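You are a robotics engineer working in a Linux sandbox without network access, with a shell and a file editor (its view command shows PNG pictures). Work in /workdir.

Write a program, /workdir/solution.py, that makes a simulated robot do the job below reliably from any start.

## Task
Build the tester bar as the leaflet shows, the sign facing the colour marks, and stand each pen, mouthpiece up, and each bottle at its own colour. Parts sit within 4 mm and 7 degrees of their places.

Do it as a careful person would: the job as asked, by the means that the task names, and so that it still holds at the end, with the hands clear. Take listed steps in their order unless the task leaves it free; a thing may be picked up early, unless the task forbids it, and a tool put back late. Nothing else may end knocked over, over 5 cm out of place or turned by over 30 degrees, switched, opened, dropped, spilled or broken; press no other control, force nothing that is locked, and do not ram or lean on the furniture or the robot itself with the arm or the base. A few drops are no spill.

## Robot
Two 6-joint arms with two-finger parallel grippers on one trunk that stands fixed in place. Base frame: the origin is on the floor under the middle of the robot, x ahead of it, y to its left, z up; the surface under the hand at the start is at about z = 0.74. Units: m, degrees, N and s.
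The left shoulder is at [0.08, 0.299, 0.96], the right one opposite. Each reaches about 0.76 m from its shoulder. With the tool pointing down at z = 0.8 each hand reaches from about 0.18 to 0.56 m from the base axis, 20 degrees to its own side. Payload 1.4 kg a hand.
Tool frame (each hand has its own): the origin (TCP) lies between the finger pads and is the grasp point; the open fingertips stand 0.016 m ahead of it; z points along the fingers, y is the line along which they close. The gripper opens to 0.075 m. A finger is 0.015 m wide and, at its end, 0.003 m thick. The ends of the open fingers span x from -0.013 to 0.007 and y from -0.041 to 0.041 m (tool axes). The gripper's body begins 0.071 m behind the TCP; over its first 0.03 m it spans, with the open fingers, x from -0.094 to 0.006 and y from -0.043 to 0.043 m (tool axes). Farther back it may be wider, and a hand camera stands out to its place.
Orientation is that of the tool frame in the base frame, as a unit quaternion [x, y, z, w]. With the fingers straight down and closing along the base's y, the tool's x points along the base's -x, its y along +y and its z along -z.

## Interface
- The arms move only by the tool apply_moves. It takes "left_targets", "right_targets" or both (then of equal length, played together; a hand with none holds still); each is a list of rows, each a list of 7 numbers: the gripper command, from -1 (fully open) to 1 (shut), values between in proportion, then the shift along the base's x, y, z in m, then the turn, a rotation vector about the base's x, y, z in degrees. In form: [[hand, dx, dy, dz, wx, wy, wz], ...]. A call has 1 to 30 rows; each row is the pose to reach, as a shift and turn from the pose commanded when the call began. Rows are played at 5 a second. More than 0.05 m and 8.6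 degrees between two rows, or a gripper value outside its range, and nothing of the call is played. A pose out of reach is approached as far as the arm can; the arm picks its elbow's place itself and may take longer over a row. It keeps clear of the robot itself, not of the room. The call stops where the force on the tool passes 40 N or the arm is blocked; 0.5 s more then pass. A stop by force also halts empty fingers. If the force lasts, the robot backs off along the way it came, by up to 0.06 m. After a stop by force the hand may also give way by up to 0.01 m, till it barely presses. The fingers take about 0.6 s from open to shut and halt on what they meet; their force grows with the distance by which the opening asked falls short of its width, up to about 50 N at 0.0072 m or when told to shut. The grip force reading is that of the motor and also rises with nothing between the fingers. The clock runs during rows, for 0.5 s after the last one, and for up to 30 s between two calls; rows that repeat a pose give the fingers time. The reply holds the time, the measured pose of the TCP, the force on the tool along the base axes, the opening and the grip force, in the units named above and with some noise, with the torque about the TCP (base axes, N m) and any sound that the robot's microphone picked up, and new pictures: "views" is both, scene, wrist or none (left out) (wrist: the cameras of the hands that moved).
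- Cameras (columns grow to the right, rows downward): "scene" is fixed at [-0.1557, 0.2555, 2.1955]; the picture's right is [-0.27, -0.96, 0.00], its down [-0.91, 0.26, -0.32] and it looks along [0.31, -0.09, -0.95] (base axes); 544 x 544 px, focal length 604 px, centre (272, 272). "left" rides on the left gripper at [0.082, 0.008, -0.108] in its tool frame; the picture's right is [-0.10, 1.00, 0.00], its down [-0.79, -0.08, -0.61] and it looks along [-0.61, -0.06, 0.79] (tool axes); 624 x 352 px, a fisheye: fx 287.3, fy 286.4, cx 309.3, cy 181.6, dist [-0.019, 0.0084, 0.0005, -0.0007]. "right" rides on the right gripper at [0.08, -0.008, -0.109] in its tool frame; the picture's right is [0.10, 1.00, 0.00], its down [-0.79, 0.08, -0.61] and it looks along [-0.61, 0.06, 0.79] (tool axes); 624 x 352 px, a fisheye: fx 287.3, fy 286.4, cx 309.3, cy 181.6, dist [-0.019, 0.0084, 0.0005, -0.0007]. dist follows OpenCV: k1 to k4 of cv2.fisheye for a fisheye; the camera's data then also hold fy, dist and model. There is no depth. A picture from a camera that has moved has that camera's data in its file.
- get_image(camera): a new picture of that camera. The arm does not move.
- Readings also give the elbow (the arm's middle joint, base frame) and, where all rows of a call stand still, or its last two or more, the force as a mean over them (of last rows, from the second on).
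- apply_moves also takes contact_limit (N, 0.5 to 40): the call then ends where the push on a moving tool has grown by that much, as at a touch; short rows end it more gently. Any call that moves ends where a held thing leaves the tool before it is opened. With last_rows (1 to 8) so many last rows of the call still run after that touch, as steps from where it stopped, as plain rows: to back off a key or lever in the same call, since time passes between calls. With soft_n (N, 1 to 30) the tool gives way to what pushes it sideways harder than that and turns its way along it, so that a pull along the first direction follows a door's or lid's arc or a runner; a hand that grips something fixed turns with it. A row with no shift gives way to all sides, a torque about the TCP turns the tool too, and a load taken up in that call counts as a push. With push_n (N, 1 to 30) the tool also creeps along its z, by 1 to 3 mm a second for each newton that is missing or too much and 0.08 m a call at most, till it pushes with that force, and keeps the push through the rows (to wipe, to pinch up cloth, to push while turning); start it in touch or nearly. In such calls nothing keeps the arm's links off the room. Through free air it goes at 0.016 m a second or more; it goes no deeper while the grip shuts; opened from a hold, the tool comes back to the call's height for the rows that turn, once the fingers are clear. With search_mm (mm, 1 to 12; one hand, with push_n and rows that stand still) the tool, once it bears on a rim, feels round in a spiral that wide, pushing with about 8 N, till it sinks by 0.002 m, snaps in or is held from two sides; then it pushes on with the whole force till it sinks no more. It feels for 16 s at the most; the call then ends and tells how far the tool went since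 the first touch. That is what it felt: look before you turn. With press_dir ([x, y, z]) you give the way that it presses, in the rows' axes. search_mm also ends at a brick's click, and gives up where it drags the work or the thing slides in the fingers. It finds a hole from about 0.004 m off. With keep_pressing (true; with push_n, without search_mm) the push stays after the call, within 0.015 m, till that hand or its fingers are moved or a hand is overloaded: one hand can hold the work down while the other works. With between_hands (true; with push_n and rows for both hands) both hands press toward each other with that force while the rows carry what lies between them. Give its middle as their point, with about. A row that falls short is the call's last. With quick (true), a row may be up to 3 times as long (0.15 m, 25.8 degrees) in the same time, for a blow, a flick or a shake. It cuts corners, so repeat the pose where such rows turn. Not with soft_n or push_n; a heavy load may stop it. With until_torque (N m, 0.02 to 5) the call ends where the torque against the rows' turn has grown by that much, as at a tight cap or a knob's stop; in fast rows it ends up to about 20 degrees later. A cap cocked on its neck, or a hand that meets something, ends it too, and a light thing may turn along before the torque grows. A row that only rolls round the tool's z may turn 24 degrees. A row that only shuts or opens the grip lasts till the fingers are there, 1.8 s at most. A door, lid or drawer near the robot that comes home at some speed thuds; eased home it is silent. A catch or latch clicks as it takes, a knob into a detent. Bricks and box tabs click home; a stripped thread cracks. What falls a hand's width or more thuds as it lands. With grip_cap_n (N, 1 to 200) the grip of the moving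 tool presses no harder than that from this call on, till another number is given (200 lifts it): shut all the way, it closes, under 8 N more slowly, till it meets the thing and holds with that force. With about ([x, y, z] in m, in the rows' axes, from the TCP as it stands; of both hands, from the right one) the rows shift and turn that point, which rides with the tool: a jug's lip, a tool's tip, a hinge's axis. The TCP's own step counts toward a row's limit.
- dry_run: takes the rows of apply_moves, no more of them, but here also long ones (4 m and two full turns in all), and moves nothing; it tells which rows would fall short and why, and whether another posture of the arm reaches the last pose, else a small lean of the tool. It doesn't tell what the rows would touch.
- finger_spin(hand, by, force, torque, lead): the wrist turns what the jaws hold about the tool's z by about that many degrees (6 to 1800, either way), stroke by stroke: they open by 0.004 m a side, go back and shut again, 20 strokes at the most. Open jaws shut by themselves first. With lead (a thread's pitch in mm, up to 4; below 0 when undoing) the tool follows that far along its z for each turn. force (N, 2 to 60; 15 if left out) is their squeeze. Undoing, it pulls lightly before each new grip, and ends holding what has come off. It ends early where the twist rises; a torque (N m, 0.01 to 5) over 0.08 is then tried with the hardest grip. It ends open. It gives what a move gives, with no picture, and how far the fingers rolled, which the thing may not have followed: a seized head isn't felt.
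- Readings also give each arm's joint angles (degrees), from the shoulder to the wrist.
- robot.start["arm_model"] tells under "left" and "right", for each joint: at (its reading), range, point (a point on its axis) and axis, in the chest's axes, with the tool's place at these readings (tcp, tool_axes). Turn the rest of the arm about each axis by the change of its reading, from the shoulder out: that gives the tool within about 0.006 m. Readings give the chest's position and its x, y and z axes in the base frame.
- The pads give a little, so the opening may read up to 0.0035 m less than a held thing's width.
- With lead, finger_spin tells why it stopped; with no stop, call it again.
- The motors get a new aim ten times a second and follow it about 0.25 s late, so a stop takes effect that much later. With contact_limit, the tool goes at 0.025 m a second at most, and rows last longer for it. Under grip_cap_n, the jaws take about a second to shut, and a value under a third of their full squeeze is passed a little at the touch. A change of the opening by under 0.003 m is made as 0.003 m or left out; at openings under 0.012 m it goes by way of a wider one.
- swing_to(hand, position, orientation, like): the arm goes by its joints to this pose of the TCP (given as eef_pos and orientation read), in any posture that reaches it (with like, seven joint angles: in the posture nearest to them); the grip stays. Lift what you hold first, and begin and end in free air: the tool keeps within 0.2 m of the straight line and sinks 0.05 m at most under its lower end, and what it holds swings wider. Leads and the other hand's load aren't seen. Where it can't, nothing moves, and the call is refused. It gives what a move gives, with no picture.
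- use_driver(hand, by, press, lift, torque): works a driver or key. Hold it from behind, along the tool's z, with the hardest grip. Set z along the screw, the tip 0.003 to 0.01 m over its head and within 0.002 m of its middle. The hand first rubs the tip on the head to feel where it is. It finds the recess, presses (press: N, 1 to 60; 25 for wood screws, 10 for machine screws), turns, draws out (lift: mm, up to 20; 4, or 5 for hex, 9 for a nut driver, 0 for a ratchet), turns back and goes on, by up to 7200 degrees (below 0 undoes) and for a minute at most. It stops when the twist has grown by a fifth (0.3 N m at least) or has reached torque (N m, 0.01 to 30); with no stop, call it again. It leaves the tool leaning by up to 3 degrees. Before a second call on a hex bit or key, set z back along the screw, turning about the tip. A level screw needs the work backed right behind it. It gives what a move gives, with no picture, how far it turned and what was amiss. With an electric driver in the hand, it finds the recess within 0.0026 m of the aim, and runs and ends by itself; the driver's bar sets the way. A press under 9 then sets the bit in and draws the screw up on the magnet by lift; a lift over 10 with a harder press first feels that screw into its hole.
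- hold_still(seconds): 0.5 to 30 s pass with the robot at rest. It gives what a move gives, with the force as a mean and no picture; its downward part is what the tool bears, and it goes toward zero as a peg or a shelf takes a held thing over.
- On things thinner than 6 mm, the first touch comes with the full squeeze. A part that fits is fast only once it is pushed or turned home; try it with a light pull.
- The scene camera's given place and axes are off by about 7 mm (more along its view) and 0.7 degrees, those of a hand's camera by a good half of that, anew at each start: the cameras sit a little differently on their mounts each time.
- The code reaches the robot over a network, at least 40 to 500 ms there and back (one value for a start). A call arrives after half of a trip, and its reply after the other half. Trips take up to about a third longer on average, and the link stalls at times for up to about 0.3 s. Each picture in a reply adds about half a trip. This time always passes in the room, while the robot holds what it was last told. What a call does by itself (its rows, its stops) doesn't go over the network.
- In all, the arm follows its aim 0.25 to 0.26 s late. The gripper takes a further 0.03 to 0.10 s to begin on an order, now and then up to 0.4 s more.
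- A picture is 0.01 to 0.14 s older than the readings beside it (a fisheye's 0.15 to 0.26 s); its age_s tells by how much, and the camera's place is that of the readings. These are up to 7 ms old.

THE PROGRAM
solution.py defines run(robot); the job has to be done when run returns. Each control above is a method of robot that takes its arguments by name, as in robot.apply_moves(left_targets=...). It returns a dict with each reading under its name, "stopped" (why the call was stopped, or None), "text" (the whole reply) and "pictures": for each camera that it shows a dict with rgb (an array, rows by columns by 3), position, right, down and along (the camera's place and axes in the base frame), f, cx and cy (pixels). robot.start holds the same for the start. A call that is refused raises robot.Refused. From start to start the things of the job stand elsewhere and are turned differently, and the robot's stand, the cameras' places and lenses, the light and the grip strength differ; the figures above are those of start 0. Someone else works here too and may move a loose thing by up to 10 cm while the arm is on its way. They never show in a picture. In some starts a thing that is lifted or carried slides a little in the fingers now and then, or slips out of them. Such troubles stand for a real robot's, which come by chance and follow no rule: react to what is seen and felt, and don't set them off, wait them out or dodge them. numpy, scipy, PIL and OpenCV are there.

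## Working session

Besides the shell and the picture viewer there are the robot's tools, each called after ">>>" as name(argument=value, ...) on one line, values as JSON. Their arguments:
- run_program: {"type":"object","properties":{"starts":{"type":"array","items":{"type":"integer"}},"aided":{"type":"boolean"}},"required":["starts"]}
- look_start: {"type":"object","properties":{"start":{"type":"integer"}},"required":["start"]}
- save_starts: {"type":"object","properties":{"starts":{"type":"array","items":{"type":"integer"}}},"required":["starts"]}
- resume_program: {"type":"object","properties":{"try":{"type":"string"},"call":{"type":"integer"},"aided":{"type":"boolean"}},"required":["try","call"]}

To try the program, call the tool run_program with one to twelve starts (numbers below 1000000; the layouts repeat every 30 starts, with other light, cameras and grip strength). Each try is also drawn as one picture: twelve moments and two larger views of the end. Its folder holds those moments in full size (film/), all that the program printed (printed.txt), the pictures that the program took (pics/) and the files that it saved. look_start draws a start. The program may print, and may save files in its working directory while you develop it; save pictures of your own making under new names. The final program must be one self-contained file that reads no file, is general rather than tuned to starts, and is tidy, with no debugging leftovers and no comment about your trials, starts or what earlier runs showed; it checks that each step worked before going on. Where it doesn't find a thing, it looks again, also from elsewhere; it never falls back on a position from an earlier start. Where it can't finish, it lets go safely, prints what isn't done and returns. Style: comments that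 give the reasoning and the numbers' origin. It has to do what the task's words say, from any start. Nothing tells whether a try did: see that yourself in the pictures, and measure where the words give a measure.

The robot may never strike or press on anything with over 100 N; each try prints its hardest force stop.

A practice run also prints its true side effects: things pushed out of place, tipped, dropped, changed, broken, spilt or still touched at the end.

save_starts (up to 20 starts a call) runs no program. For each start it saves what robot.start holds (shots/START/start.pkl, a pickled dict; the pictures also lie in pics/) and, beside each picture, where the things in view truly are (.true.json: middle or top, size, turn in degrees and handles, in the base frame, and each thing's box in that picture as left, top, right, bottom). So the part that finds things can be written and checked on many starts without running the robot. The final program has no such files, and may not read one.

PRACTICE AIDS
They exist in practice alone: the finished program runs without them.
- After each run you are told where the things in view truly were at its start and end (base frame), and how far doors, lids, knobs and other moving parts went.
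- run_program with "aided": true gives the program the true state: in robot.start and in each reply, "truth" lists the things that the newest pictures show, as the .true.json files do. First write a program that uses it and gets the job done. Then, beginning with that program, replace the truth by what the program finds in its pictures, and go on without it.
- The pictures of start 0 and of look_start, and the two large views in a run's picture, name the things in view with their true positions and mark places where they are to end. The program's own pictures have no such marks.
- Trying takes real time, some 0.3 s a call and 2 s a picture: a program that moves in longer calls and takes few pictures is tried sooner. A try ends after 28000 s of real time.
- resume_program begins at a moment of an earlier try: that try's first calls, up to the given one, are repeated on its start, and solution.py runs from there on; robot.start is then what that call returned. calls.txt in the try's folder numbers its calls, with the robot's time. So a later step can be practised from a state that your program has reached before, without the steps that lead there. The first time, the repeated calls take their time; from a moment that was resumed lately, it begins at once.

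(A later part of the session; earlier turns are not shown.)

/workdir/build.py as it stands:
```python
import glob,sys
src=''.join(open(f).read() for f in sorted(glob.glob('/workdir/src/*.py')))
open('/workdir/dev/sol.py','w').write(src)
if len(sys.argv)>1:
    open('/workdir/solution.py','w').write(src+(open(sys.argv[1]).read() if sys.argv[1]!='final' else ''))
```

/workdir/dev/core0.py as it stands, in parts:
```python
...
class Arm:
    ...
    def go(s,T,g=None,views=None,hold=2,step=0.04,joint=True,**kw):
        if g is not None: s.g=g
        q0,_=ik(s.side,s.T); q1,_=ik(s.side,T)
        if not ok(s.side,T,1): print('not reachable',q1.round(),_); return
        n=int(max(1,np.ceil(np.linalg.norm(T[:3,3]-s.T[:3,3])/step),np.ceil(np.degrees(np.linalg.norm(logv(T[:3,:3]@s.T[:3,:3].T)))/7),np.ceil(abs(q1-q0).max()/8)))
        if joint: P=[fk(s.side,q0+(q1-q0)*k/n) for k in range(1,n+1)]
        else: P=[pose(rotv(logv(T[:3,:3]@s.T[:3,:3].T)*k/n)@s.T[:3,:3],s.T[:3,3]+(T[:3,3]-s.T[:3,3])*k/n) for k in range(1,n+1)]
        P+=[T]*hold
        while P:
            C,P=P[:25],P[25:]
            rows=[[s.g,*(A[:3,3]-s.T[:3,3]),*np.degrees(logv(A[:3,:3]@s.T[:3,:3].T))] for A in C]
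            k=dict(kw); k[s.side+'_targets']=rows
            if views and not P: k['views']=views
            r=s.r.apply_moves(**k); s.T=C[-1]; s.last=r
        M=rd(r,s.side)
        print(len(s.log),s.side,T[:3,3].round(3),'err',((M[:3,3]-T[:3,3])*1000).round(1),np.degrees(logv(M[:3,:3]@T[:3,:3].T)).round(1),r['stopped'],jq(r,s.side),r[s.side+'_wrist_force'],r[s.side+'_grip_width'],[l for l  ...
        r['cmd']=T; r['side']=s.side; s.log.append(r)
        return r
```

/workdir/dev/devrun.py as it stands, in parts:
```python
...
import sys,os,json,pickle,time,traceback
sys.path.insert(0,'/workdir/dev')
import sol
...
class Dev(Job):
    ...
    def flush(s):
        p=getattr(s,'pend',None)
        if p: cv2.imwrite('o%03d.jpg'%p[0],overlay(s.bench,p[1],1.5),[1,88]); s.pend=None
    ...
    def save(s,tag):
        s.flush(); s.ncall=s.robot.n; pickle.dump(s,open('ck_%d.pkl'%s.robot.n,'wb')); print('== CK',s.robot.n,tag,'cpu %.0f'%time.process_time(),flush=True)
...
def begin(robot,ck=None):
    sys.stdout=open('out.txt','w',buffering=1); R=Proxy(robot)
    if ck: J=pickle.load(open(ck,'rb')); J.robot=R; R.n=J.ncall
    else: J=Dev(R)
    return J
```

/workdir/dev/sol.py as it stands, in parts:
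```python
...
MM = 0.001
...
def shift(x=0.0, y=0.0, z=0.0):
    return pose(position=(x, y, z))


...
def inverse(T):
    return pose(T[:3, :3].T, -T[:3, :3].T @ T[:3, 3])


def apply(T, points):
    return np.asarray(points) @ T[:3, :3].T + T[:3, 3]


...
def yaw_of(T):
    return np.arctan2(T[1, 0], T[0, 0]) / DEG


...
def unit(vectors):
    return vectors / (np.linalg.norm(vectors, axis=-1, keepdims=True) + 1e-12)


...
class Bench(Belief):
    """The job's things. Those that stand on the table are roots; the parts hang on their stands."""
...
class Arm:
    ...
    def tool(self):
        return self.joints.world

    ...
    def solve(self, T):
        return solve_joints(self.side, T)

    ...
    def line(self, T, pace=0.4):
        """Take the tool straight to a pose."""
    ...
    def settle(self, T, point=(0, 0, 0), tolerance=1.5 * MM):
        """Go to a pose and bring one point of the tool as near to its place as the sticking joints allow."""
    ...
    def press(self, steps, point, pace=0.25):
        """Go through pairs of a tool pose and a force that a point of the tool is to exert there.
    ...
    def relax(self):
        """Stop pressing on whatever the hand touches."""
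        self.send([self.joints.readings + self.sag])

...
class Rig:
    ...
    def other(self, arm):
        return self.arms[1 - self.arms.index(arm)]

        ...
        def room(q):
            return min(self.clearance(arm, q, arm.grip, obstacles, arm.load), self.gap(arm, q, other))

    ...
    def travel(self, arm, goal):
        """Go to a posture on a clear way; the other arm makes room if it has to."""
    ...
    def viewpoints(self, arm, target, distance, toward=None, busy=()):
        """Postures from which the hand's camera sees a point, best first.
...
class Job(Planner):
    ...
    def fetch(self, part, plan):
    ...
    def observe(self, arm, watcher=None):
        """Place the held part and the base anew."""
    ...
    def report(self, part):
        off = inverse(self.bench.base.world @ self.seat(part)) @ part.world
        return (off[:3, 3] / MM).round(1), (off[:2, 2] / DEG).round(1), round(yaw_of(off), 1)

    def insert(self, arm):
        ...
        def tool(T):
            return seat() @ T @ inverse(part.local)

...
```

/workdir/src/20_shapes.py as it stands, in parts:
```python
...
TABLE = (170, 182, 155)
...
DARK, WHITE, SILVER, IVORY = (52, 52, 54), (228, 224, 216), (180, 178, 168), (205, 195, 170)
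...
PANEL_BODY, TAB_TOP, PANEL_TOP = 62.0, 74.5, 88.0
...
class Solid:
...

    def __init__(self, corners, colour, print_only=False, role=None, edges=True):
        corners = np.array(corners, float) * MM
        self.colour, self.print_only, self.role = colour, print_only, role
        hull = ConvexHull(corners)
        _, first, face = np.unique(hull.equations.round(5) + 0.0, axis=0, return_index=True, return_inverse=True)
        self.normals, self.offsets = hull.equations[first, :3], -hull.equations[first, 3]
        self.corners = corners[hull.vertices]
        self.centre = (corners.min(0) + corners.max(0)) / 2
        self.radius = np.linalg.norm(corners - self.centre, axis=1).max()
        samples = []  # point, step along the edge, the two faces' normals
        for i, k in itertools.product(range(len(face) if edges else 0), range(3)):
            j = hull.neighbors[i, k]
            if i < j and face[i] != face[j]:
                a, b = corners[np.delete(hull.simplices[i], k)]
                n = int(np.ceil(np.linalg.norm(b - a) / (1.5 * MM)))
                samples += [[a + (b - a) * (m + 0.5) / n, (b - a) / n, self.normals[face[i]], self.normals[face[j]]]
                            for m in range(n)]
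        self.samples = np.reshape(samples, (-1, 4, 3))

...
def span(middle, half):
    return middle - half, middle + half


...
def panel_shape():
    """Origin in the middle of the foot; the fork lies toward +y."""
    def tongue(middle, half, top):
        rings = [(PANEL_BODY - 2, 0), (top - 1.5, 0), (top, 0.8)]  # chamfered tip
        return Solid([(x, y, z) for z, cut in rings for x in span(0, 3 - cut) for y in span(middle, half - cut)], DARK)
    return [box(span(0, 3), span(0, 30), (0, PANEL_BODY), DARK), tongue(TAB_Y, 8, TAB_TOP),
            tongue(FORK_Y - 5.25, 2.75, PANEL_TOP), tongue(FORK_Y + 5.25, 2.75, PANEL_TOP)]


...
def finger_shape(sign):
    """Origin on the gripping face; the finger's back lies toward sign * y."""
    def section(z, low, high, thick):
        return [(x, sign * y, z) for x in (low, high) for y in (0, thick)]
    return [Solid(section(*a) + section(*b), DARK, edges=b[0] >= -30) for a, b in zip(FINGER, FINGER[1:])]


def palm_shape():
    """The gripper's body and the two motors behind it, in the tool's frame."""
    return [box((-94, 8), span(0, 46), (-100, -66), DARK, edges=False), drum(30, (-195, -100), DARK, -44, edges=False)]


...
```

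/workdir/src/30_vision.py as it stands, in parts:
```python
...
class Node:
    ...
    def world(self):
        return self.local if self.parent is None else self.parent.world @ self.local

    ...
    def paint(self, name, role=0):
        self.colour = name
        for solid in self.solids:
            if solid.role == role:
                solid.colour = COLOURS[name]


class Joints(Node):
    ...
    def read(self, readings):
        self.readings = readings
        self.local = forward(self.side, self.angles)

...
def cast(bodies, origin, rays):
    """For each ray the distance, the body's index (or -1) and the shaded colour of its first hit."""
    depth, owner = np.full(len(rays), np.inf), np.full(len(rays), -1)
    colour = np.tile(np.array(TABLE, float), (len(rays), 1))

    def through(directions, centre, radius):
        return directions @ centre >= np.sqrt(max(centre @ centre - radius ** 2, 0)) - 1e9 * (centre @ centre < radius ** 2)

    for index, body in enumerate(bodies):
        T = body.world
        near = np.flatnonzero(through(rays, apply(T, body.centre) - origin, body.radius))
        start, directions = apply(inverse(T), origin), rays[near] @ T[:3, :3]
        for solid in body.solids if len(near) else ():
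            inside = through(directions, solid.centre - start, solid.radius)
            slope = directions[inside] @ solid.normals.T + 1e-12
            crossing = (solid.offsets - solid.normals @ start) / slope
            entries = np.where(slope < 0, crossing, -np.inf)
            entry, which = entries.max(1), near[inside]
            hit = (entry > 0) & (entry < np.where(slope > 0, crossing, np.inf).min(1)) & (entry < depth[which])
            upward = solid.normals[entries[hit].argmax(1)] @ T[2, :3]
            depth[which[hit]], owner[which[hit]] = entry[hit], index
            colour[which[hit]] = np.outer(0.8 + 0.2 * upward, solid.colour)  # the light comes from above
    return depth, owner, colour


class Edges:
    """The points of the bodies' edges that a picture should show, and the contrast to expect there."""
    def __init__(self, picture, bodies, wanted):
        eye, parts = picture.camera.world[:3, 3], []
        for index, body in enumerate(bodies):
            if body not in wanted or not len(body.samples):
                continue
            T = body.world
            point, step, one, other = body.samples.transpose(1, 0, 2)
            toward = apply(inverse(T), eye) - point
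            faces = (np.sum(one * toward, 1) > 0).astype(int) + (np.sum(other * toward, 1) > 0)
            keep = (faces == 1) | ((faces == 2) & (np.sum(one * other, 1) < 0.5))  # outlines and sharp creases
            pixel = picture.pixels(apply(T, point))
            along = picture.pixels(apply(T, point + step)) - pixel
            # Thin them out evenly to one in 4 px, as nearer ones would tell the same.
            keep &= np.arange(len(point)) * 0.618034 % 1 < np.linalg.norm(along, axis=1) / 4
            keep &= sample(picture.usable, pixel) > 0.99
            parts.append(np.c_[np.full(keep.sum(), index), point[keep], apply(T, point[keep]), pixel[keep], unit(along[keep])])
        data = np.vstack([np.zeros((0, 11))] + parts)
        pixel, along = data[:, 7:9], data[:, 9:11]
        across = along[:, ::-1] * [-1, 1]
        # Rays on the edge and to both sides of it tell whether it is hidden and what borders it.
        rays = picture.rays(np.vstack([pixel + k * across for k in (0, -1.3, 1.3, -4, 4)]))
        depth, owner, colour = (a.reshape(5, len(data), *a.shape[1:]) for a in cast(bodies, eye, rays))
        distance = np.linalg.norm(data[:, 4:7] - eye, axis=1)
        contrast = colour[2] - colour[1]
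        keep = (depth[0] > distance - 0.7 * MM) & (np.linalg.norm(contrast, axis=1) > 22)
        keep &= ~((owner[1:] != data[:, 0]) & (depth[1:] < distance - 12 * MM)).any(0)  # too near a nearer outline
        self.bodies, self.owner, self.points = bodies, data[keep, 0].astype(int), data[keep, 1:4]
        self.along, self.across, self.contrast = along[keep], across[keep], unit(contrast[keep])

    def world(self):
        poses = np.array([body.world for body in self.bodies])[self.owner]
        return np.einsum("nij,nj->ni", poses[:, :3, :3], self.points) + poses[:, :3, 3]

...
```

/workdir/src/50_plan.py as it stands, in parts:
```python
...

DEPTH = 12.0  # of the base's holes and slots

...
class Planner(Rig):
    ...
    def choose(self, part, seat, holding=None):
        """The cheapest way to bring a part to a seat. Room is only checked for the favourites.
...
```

View /workdir/v/a.png

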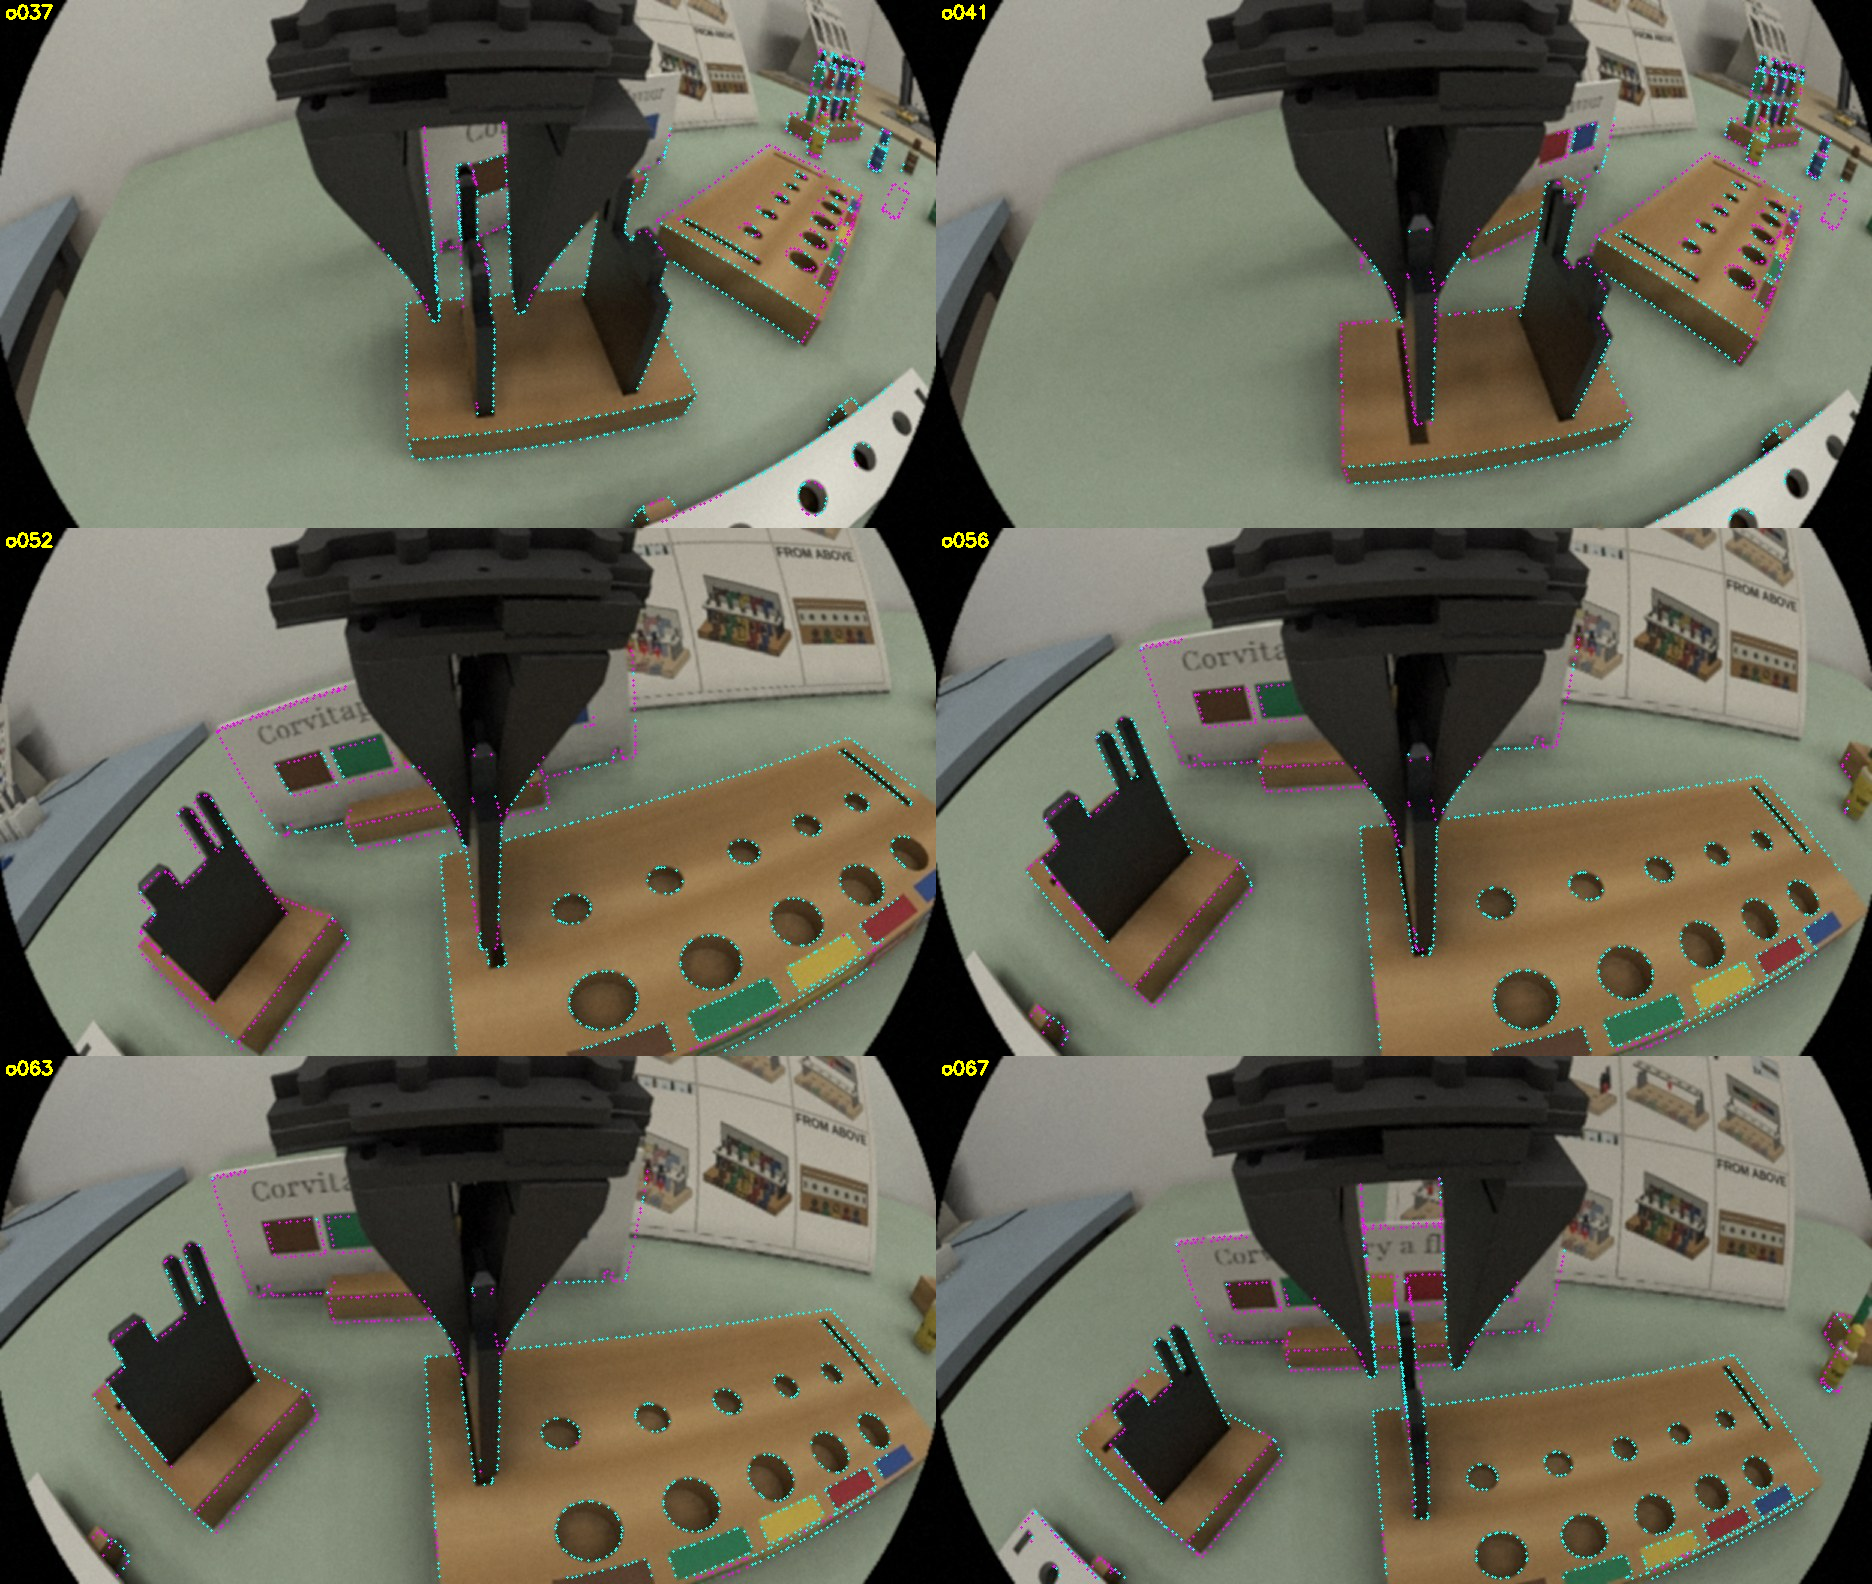

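```bash
cd /workdir/runs/012_start0 && ls pics | head -40 | tr '\n' ' '; python3 - <<'E'
import cv2,numpy as np
ims=[]
for n in (41,43,52,76,78,85):
    im=cv2.imread('o%03d.jpg'%n)[170:460,420:560]; im=cv2.resize(im,None,fx=2.4,fy=2.4,interpolation=cv2.INTER_CUBIC)
    ims.append((255*(im/255.)**.6).astype('u1'))
cv2.imwrite('/workdir/v/a.png',np.hstack(ims))
E
```

```text
000_left.json 000_left.png 000_right.json 000_right.png 000_scene.json 000_scene.png 004_scene.json 004_scene.png 007_right.json 007_right.png 010_right.json 010_right.png 013_left.json 013_left.png 016_left.json 016_left.png 021_left.json 021_left.png 027_left.json 027_left.png 045_left.json 045_left.png 049_left.json 049_left.png 052_left.json 052_left.png 056_left.json 056_left.png 059_left.json 059_left.png 066_left.json 066_left.png 069_left.json 069_left.png 073_left.json 073_left.png 081_left.json 081_left.png 086_left.json 086_left.png 
```

View /workdir/v/a.png

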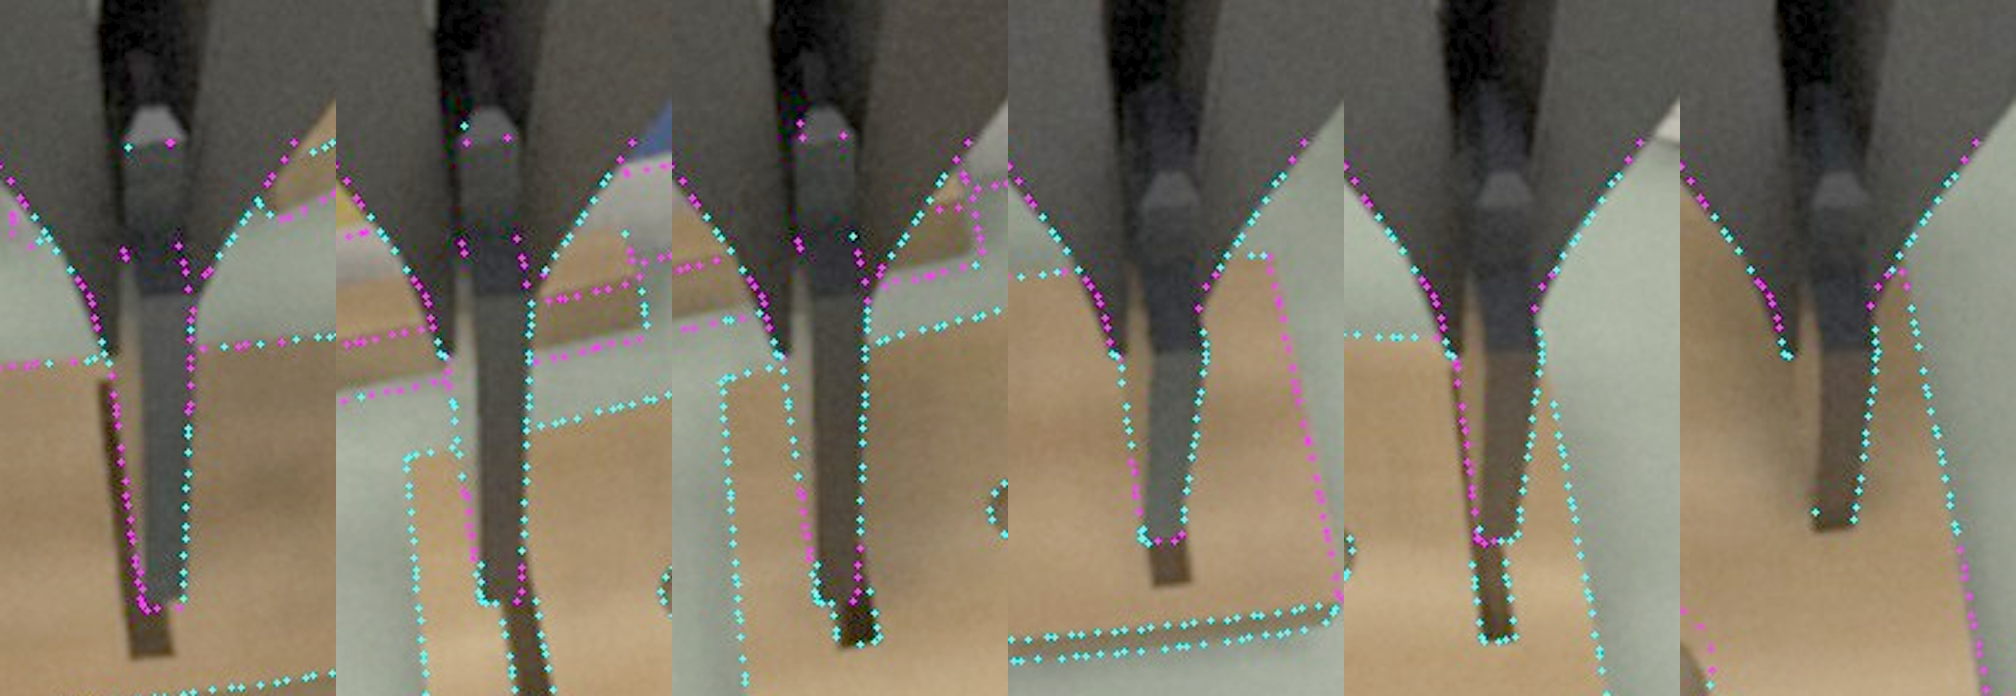

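```bash
cd /workdir/runs/012_start0 && ls pics/*left.png | tr '\n' ' '; sed -n 52,64p calls.txt | cut -c1-220; python3 - <<'E'
import cv2,numpy as np,glob
f=sorted(glob.glob('pics/*left.png')); ims=[]
for n,(y,x) in zip((-11,-10,-9,-8,-7),((230,290),(230,290),(230,290),(230,290),(230,290))):
    im=cv2.imread(f[n])[::-1,::-1][y:y+100,x:x+60]; im=cv2.resize(im,None,fx=5,fy=5,interpolation=cv2.INTER_CUBIC); ims.append((255*(im/255.)**.6).astype('u1'))
a=np.hstack(ims); b=np.hstack([cv2.imread('o070.jpg')[:,186:],cv2.imread('o078.jpg')[:,:750]])
cv2.imwrite('/workdir/v/a.png',np.vstack([a,b]))
E
```

```text
pics/000_left.png pics/013_left.png pics/016_left.png pics/021_left.png pics/027_left.png pics/045_left.png pics/049_left.png pics/052_left.png pics/056_left.png pics/059_left.png pics/066_left.png pics/069_left.png pics/073_left.png pics/081_left.png pics/086_left.png pics/089_left.png pics/091_left.png pics/096_left.png pics/098_left.png pics/102_left.png pics/106_left.png pics/108_left.png pics/113_left.png 52 167.5 s get_image
53 169.7 s apply_moves
54 171.4 s apply_moves
55 175.0 s apply_moves
56 175.1 s get_image
57 178.1 s apply_moves
58 179.1 s apply_moves
59 180.0 s apply_moves
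60 181.0 s apply_moves
61 182.0 s apply_moves
62 182.9 s apply_moves
63 183.0 s get_image
64 185.1 s apply_moves
```

View /workdir/v/a.png

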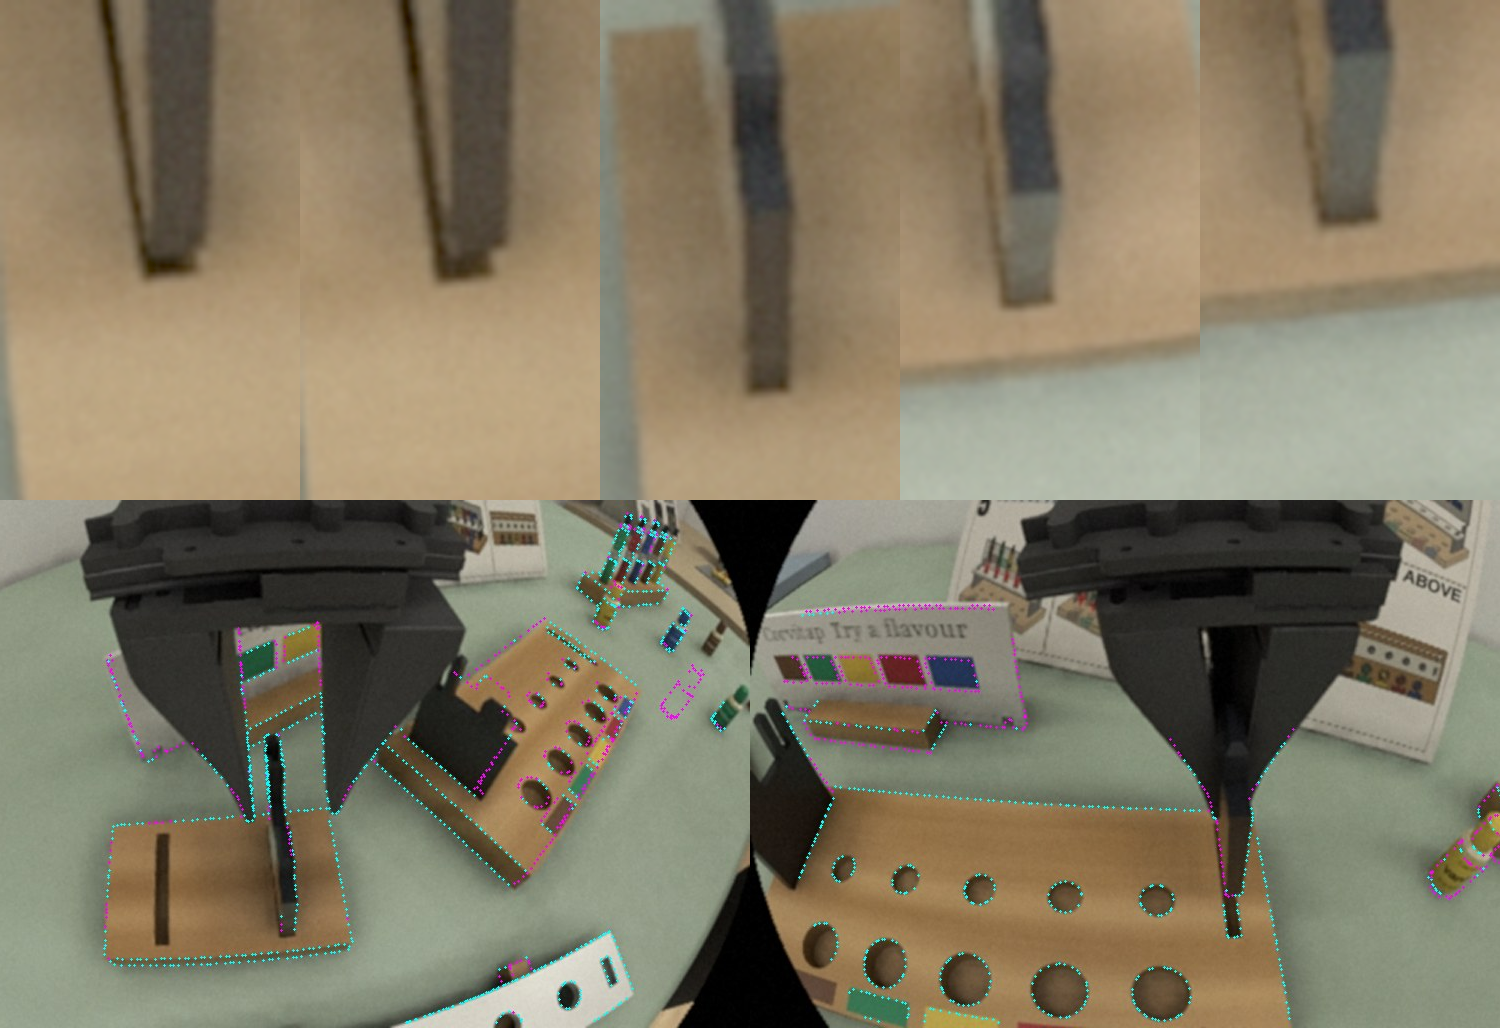

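```bash
cd /workdir && python3 - <<'E'
p='src/30_vision.py'; s=open(p).read()
s=s.replace('''            toward = apply(inverse(T), eye) - point
            faces = (np.sum(one * toward, 1) > 0).astype(int) + (np.sum(other * toward, 1) > 0)
            keep = (faces == 1) | ((faces == 2) & (np.sum(one * other, 1) < 0.5))  # outlines and sharp creases
''','''            toward = unit(apply(inverse(T), eye) - point)
            facing = np.sort([np.sum(one * toward, 1), np.sum(other * toward, 1)], 0)
            # Outlines and sharp creases count, but not the far edge of a face so aslant that it mirrors the room.
            keep = np.where(np.sum(one * other, 1) < 0.5, facing[1] > 0.2, (facing[0] <= 0) & (facing[1] > 0))
''')
s=s.replace('''            colour[which[hit]] = np.outer(0.8 + 0.2 * upward, solid.colour)  # the light comes from above
''','''            colour[which[hit]] = np.outer(0.8 + 0.2 * upward, solid.colour)  # the light comes from above
            if solid.glossy:  # Schlick's rule for the share that a smooth face mirrors
                mirrored = (1 + slope[hit, entries[hit].argmax(1), None]) ** 5
                colour[which[hit]] += mirrored * (TABLE - colour[which[hit]])
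''')
open(p,'w').write(s)
p='src/20_shapes.py'; s=open(p).read()
s=s.replace("role=None, edges=True):","role=None, edges=True, glossy=False):").replace("self.colour, self.print_only, self.role = colour, print_only, role","self.colour, self.print_only, self.role, self.glossy = colour, print_only, role, glossy")
s=s.replace("for y in span(middle, half - cut)], DARK)","for y in span(middle, half - cut)],\n                     DARK, glossy=True)").replace("(0, PANEL_BODY), DARK), tongue","(0, PANEL_BODY), DARK, glossy=True), tongue")
open(p,'w').write(s)
p='src/50_plan.py'; s=open(p).read()
s=s.replace("DEPTH = 12.0","DEPTH = 14.5")
open(p,'w').write(s)
E
python3 build.py
cat >> dev/devrun.py <<'E'
def refresh(J):
    """give a pickled job the current shapes"""
    B=J.bench; N=Bench()
    for a,b in zip(B.nodes,N.nodes):
        if a.solids:
            a.solids=b.solids; a.samples=b.samples; a.corners=b.corners; a.hull=b.hull; a.centre=b.centre; a.radius=b.radius; a.__dict__.pop('skin',None)
            if a.colour: a.paint(a.colour)
    for arm in J.arms:
        for n,sol_ in [(arm.palm,palm_shape())]+[(f,finger_shape(k)) for k,f in arm.fingers.items()]:
            n.solids=sol_; n.samples=np.vstack([s.samples for s in sol_])
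E
cat > solution.py <<'E'
import sys; sys.path.insert(0,'/workdir/dev')
from devrun import *
def run(robot):
    J=begin(robot,'/workdir/runs/012_start0/ck_32.pkl'); refresh(J); B=J.bench; B.bottles[0].lost=True
    try:
        part=B.panels[1]; plan=J.choose(part,B.base.world@J.seat(part)); J.fetch(part,plan); arm=plan.arm; W=J.other(arm)
        seat=lambda:B.base.world@J.seat(part); tool=lambda T:seat()@T@inverse(part.local); F=lambda x,y,z:seat()[:3,:3]@(x,y,-z)
        rim=DEPTH*MM
        J.travel(arm,arm.solve(tool(shift(z=rim+.025))))
        q=next(J.viewpoints(W,apply(seat(),(0,0,.04)),.2,yaw_of(seat())+180,[arm.joints.angles])); J.travel(W,q)
        J.observe(arm,W); J.observe(arm,W); J.save('hover')
        for N,d in ((1,(-1,0)),(3,(-1,0)),(1,(0,-1)),(3,(0,-1))):
            print('--- N',N,d); P=shift(-.012,0,rim)
            arm.settle(tool(shift(z=.003)@P),part.local[:3,3]); J.observe(arm,W); b0=B.base.world
            T=tool(P); pt=part.local[:3,3]
            arm.press([(T,F(0,0,N))],pt); print('touch',J.report(part),J.robot.last[arm.side+'_wrist_force'])
            for f in (.5,1,1.5,2,2.5,3):
                arm.press([(T,F(d[0]*f,d[1]*f,N))],pt); print(f,J.report(part),J.robot.last[arm.side+'_wrist_force'])
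            J.observe(arm,W); print('base moved',(inverse(b0)@B.base.world)[:2,3]*1000)
            arm.relax(); arm.line(shift(z=.01)@arm.tool)
    except Exception: traceback.print_exc(file=sys.stdout)
    J.flush()
E
```

```text
(no output)
```

>>> resume_program(try="012_start0", call=32, aided=true)

```text
start 0: the program ran to its end; ended at 226 s after 81 calls; force stops 0; side effects: tb side is still touched; picture: runs/013_start0/film.png
truly, at the start (base frame, m): tester bar base middle [0.404, 0.26, 0.751], turned 83.0 degrees; side panel middle [0.409, 0.627, 0.79], turned -111.0 degrees; side panel middle [0.388, 0.571, 0.79], turned -111.0 degrees; pen shelf middle [0.272, 0.552, 0.757], turned -106.0 degrees; sign middle [0.515, 0.489, 0.79], turned -82.0 degrees; brown tester pen middle [0.501, -0.111, 0.81], turned 83.0 degrees; tobacco tester bottle middle [0.356, -0.126, 0.771], turned -65.0 degrees; green tester pen middle [0.518, 0.023, 0.81], turned 83.0 degrees; menthol tester bottle middle [0.282, 0.06, 0.771], turned -105.0 degrees; yellow tester pen middle [0.495, -0.156, 0.81], turned 83.0 degrees; vanilla tester bottle middle [0.473, 0.094, 0.771], turned -2.0 degrees; red tester pen middle [0.512, -0.022, 0.81], turned 83.0 degrees; cherry tester bottle middle [0.246, -0.088, 0.771], turned -165.0 degrees; blue tester pen middle [0.506, -0.066, 0.81], turned 83.0 degrees; blueberry tester bottle middle [0.4, -0.011, 0.771], turned 156.0 degrees; shelf rest middle [0.272, 0.552, 0.747], turned -106.0 degrees
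truly, at the end (base frame, m): tester bar base middle [0.405, 0.339, 0.751], turned -80.0 degrees; side panel middle [0.409, 0.627, 0.79], turned -111.0 degrees; side panel middle [0.436, 0.244, 0.815], turned -80.0 degrees; pen shelf middle [0.272, 0.552, 0.757], turned -106.0 degrees; sign middle [0.515, 0.489, 0.79], turned -82.0 degrees; brown tester pen middle [0.501, -0.111, 0.81], turned 83.0 degrees; tobacco tester bottle middle [0.356, -0.126, 0.771], turned -65.0 degrees; green tester pen middle [0.518, 0.023, 0.81], turned 83.0 degrees; menthol tester bottle middle [0.282, 0.06, 0.771], turned -105.0 degrees; yellow tester pen middle [0.495, -0.156, 0.81], turned 83.0 degrees; vanilla tester bottle middle [0.473, 0.094, 0.771], turned -2.0 degrees; red tester pen middle [0.512, -0.022, 0.81], turned 83.0 degrees; cherry tester bottle middle [0.246, -0.088, 0.771], turned -165.0 degrees; blue tester pen middle [0.506, -0.066, 0.81], turned 83.0 degrees; blueberry tester bottle middle [0.4, -0.011, 0.771], turned 156.0 degrees; pen block middle [0.506, -0.066, 0.754], turned -97.0 degrees
```

```bash
cd /workdir/runs/013* && cat out.txt | sed 's/array//g'
```

```text
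 [pic 35 left t=142]
 [pic 37 left t=144]
width 0.005
 [pic 42 left t=151]
in hand 0.68
 [pic 45 left t=160]
observe left 0.73 True 0.98 (([-0.2,  4.4, 41.5]), ([-0.3, -0.3]), 0.1)
 [pic 46 right t=160]
observe right 0.83 True 0.93 (([-0. ,  3.3, 42.7]), ([-0.3,  1.1]), 0.1)
 [pic 47 left t=160]
observe left 0.72 True 0.97 (([-0.2,  3.4, 42.7]), ([-0.3,  0.8]), 0.0)
 [pic 48 right t=160]
observe right 0.89 True 0.94 (([-0.2,  3.4, 42.5]), ([-0.3,  0.8]), 0.2)
== CK 48 hover cpu 7
--- N 1 (-1, 0)
 [pic 55 left t=170]
observe left 0.67 True 0.99 (([-11.7,   0.7,  17. ]), ([ 0.1, -0.5]), -0.3)
 [pic 56 right t=170]
observe right 0.91 True 0.94 (([-11.5,   0.6,  17.2]), ([ 0.1, -0.4]), -0.2)
touch (([-12.5,   2. ,  15.6]), ([ 0.1, -0.2]), 0.0) [-2.4, -1.2, 2.5]
0.5 (([-13.4,   2. ,  15.7]), ([ 0.3, -0.3]), 0.1) [5.3, -0.6, 2.3]
1 (([-14.3,   1.4,  15.5]), ([ 0.5, -0.2]), 0.1) [0.1, 1.1, 2.7]
1.5 (([-14.9,   1.5,  15.4]), ([ 0.5, -0.1]), 0.1) [1.4, -2.2, 3.7]
2 (([-18.2,   0.4,  15.5]), ([1.4, 0. ]), 0.1) [1.2, -0.9, 1.9]
2.5 (([-20.2,   0.9,  15.4]), ([ 1.6, -0. ]), 0.2) [0.1, -1.4, 1.8]
3 (([-24.3,   0.3,  15.5]), ([2.5, 0.1]), 0.2) [0.8, -1.5, 2.9]
 [pic 64 left t=178]
observe left 0.79 True 0.99 (([-21.4,   0.4,  15.7]), ([ 2.3, -0.2]), 0.1)
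 [pic 65 right t=178]
observe right 0.91 True 0.94 (([-21.7,   0.3,  15.7]), ([ 2.2, -0.2]), 0.0)
base moved [-0.7625  0.0726]
--- N 3 (-1, 0)
 [pic 70 left t=184]
observe left 0.61 True 0.99 (([-14.4,   1.1,  16.7]), ([ 0.3, -0.4]), -0.1)
 [pic 71 right t=184]
observe right 0.91 True 0.93 (([-14.2,   1. ,  16.9]), ([ 0.3, -0.4]), -0.1)
touch (([-13.4,  -0.1,  15.1]), ([0.2, 0.1]), -0.1) [-3.1, 1.2, 4.2]
0.5 (([-14.7,   0. ,  15.1]), ([0.4, 0. ]), -0.0) [-0.1, 0.2, 5.0]
1 (([-15.1,   0.2,  15. ]), ([0.5, 0. ]), -0.0) [-2.4, 0.1, 4.8]
1.5 (([-16.4,   0.3,  15.2]), ([0.6, 0. ]), 0.1) [-0.9, -1.3, 5.0]
2 (([-16.7,   0.5,  15.2]), ([ 0.7, -0. ]), 0.1) [0.3, -0.3, 5.9]
2.5 (([-17. ,  -0. ,  15.1]), ([0.7, 0.1]), 0.1) [1.5, -1.0, 5.4]
3 (([-22.5,  -0.6,  15.1]), ([2. , 0.2]), 0.1) [-0.2, -1.0, 4.4]
 [pic 79 left t=192]
observe left 0.75 True 0.99 (([-19.6,  -0.3,  15.5]), ([ 1.7, -0.1]), 0.1)
 [pic 80 right t=192]
observe right 0.91 True 0.94 (([-19.8,  -0.4,  15.5]), ([1.7, 0.1]), 0.1)
base moved [-1.2005 -0.4057]
--- N 1 (0, -1)
 [pic 86 left t=199]
observe left 0.65 True 0.99 (([-15.3,   0.5,  16.1]), ([ 0.5, -0.1]), 0.3)
 [pic 87 right t=199]
observe right 0.89 True 0.94 (([-14.9,  -0. ,  16.1]), ([0.6, 0.1]), 0.3)
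touch (([-14.7,  -0.7,  15.3]), ([0.6, 0.2]), 0.1) [3.1, 1.1, 2.3]
0.5 (([-14.9,  -1.3,  15.5]), ([0.5, 0.3]), 0.1) [3.5, 0.0, 2.2]
1 (([-15.1,  -2.5,  15.6]), ([0.6, 0.5]), 0.1) [-0.2, 0.5, 2.6]
1.5 (([-15.1,  -3.1,  15.6]), ([0.6, 0.6]), 0.2) [2.8, 0.8, 3.7]
2 (([-15.9, -13.7,  16.8]), ([0.7, 2.8]), -0.0) [0.8, 0.4, 2.1]
2.5 (([-15.6, -14.1,  16.6]), ([0.6, 2.9]), -0.0) [3.9, -0.5, 4.5]
3 (([-16. , -14.9,  16.7]), ([0.6, 3. ]), 0.0) [1.9, 0.4, 4.0]
 [pic 95 left t=208]
observe left 0.67 True 0.99 (([-16.2, -12.1,  16.6]), ([0.6, 2.4]), 0.2)
 [pic 96 right t=208]
observe right 0.89 True 0.94 (([-16.1, -12.2,  16.4]), ([0.6, 2.4]), 0.2)
base moved [ 0.3903 -0.195 ]
--- N 3 (0, -1)
 [pic 101 left t=214]
observe left 0.77 True 0.99 (([-12.6,  -0.9,  18.4]), ([-0. ,  0.1]), 0.3)
 [pic 102 right t=214]
observe right 0.94 True 0.94 (([-12.5,  -1.1,  18.6]), ([0. , 0.3]), 0.3)
touch (([-13.3,   0.9,  15.4]), ([ 0. , -0.1]), 0.1) [1.7, -0.7, 5.8]
0.5 (([-12.9,   0.1,  15.3]), ([-0.1,  0. ]), 0.2) [1.6, 0.9, 4.0]
1 (([-12.3,  -0.9,  15.4]), ([-0. ,  0.2]), 0.0) [1.5, -0.1, 5.1]
1.5 (([-12.7,  -2.7,  15.5]), ([0.1, 0.6]), 0.0) [-3.1, 1.4, 3.9]
2 (([-12.7,  -3.1,  15.6]), ([0.1, 0.6]), 0.0) [2.3, -0.3, 4.2]
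2.5 (([-13.3,  -5.9,  15.8]), ([0.3, 1.1]), -0.0) [2.7, 0.1, 4.6]
3 (([-13.7, -11. ,  16.1]), ([0.2, 1.9]), -0.0) [3.2, 0.9, 4.8]
 [pic 110 left t=223]
observe left 0.69 True 0.96 (([-13.2,  -8.2,  16. ]), ([0. , 1.4]), 0.1)
 [pic 111 right t=223]
observe right 0.92 True 0.94 (([-13.1,  -8.4,  15.8]), ([0. , 1.5]), 0.1)
base moved [-0.048  -0.1135]
```

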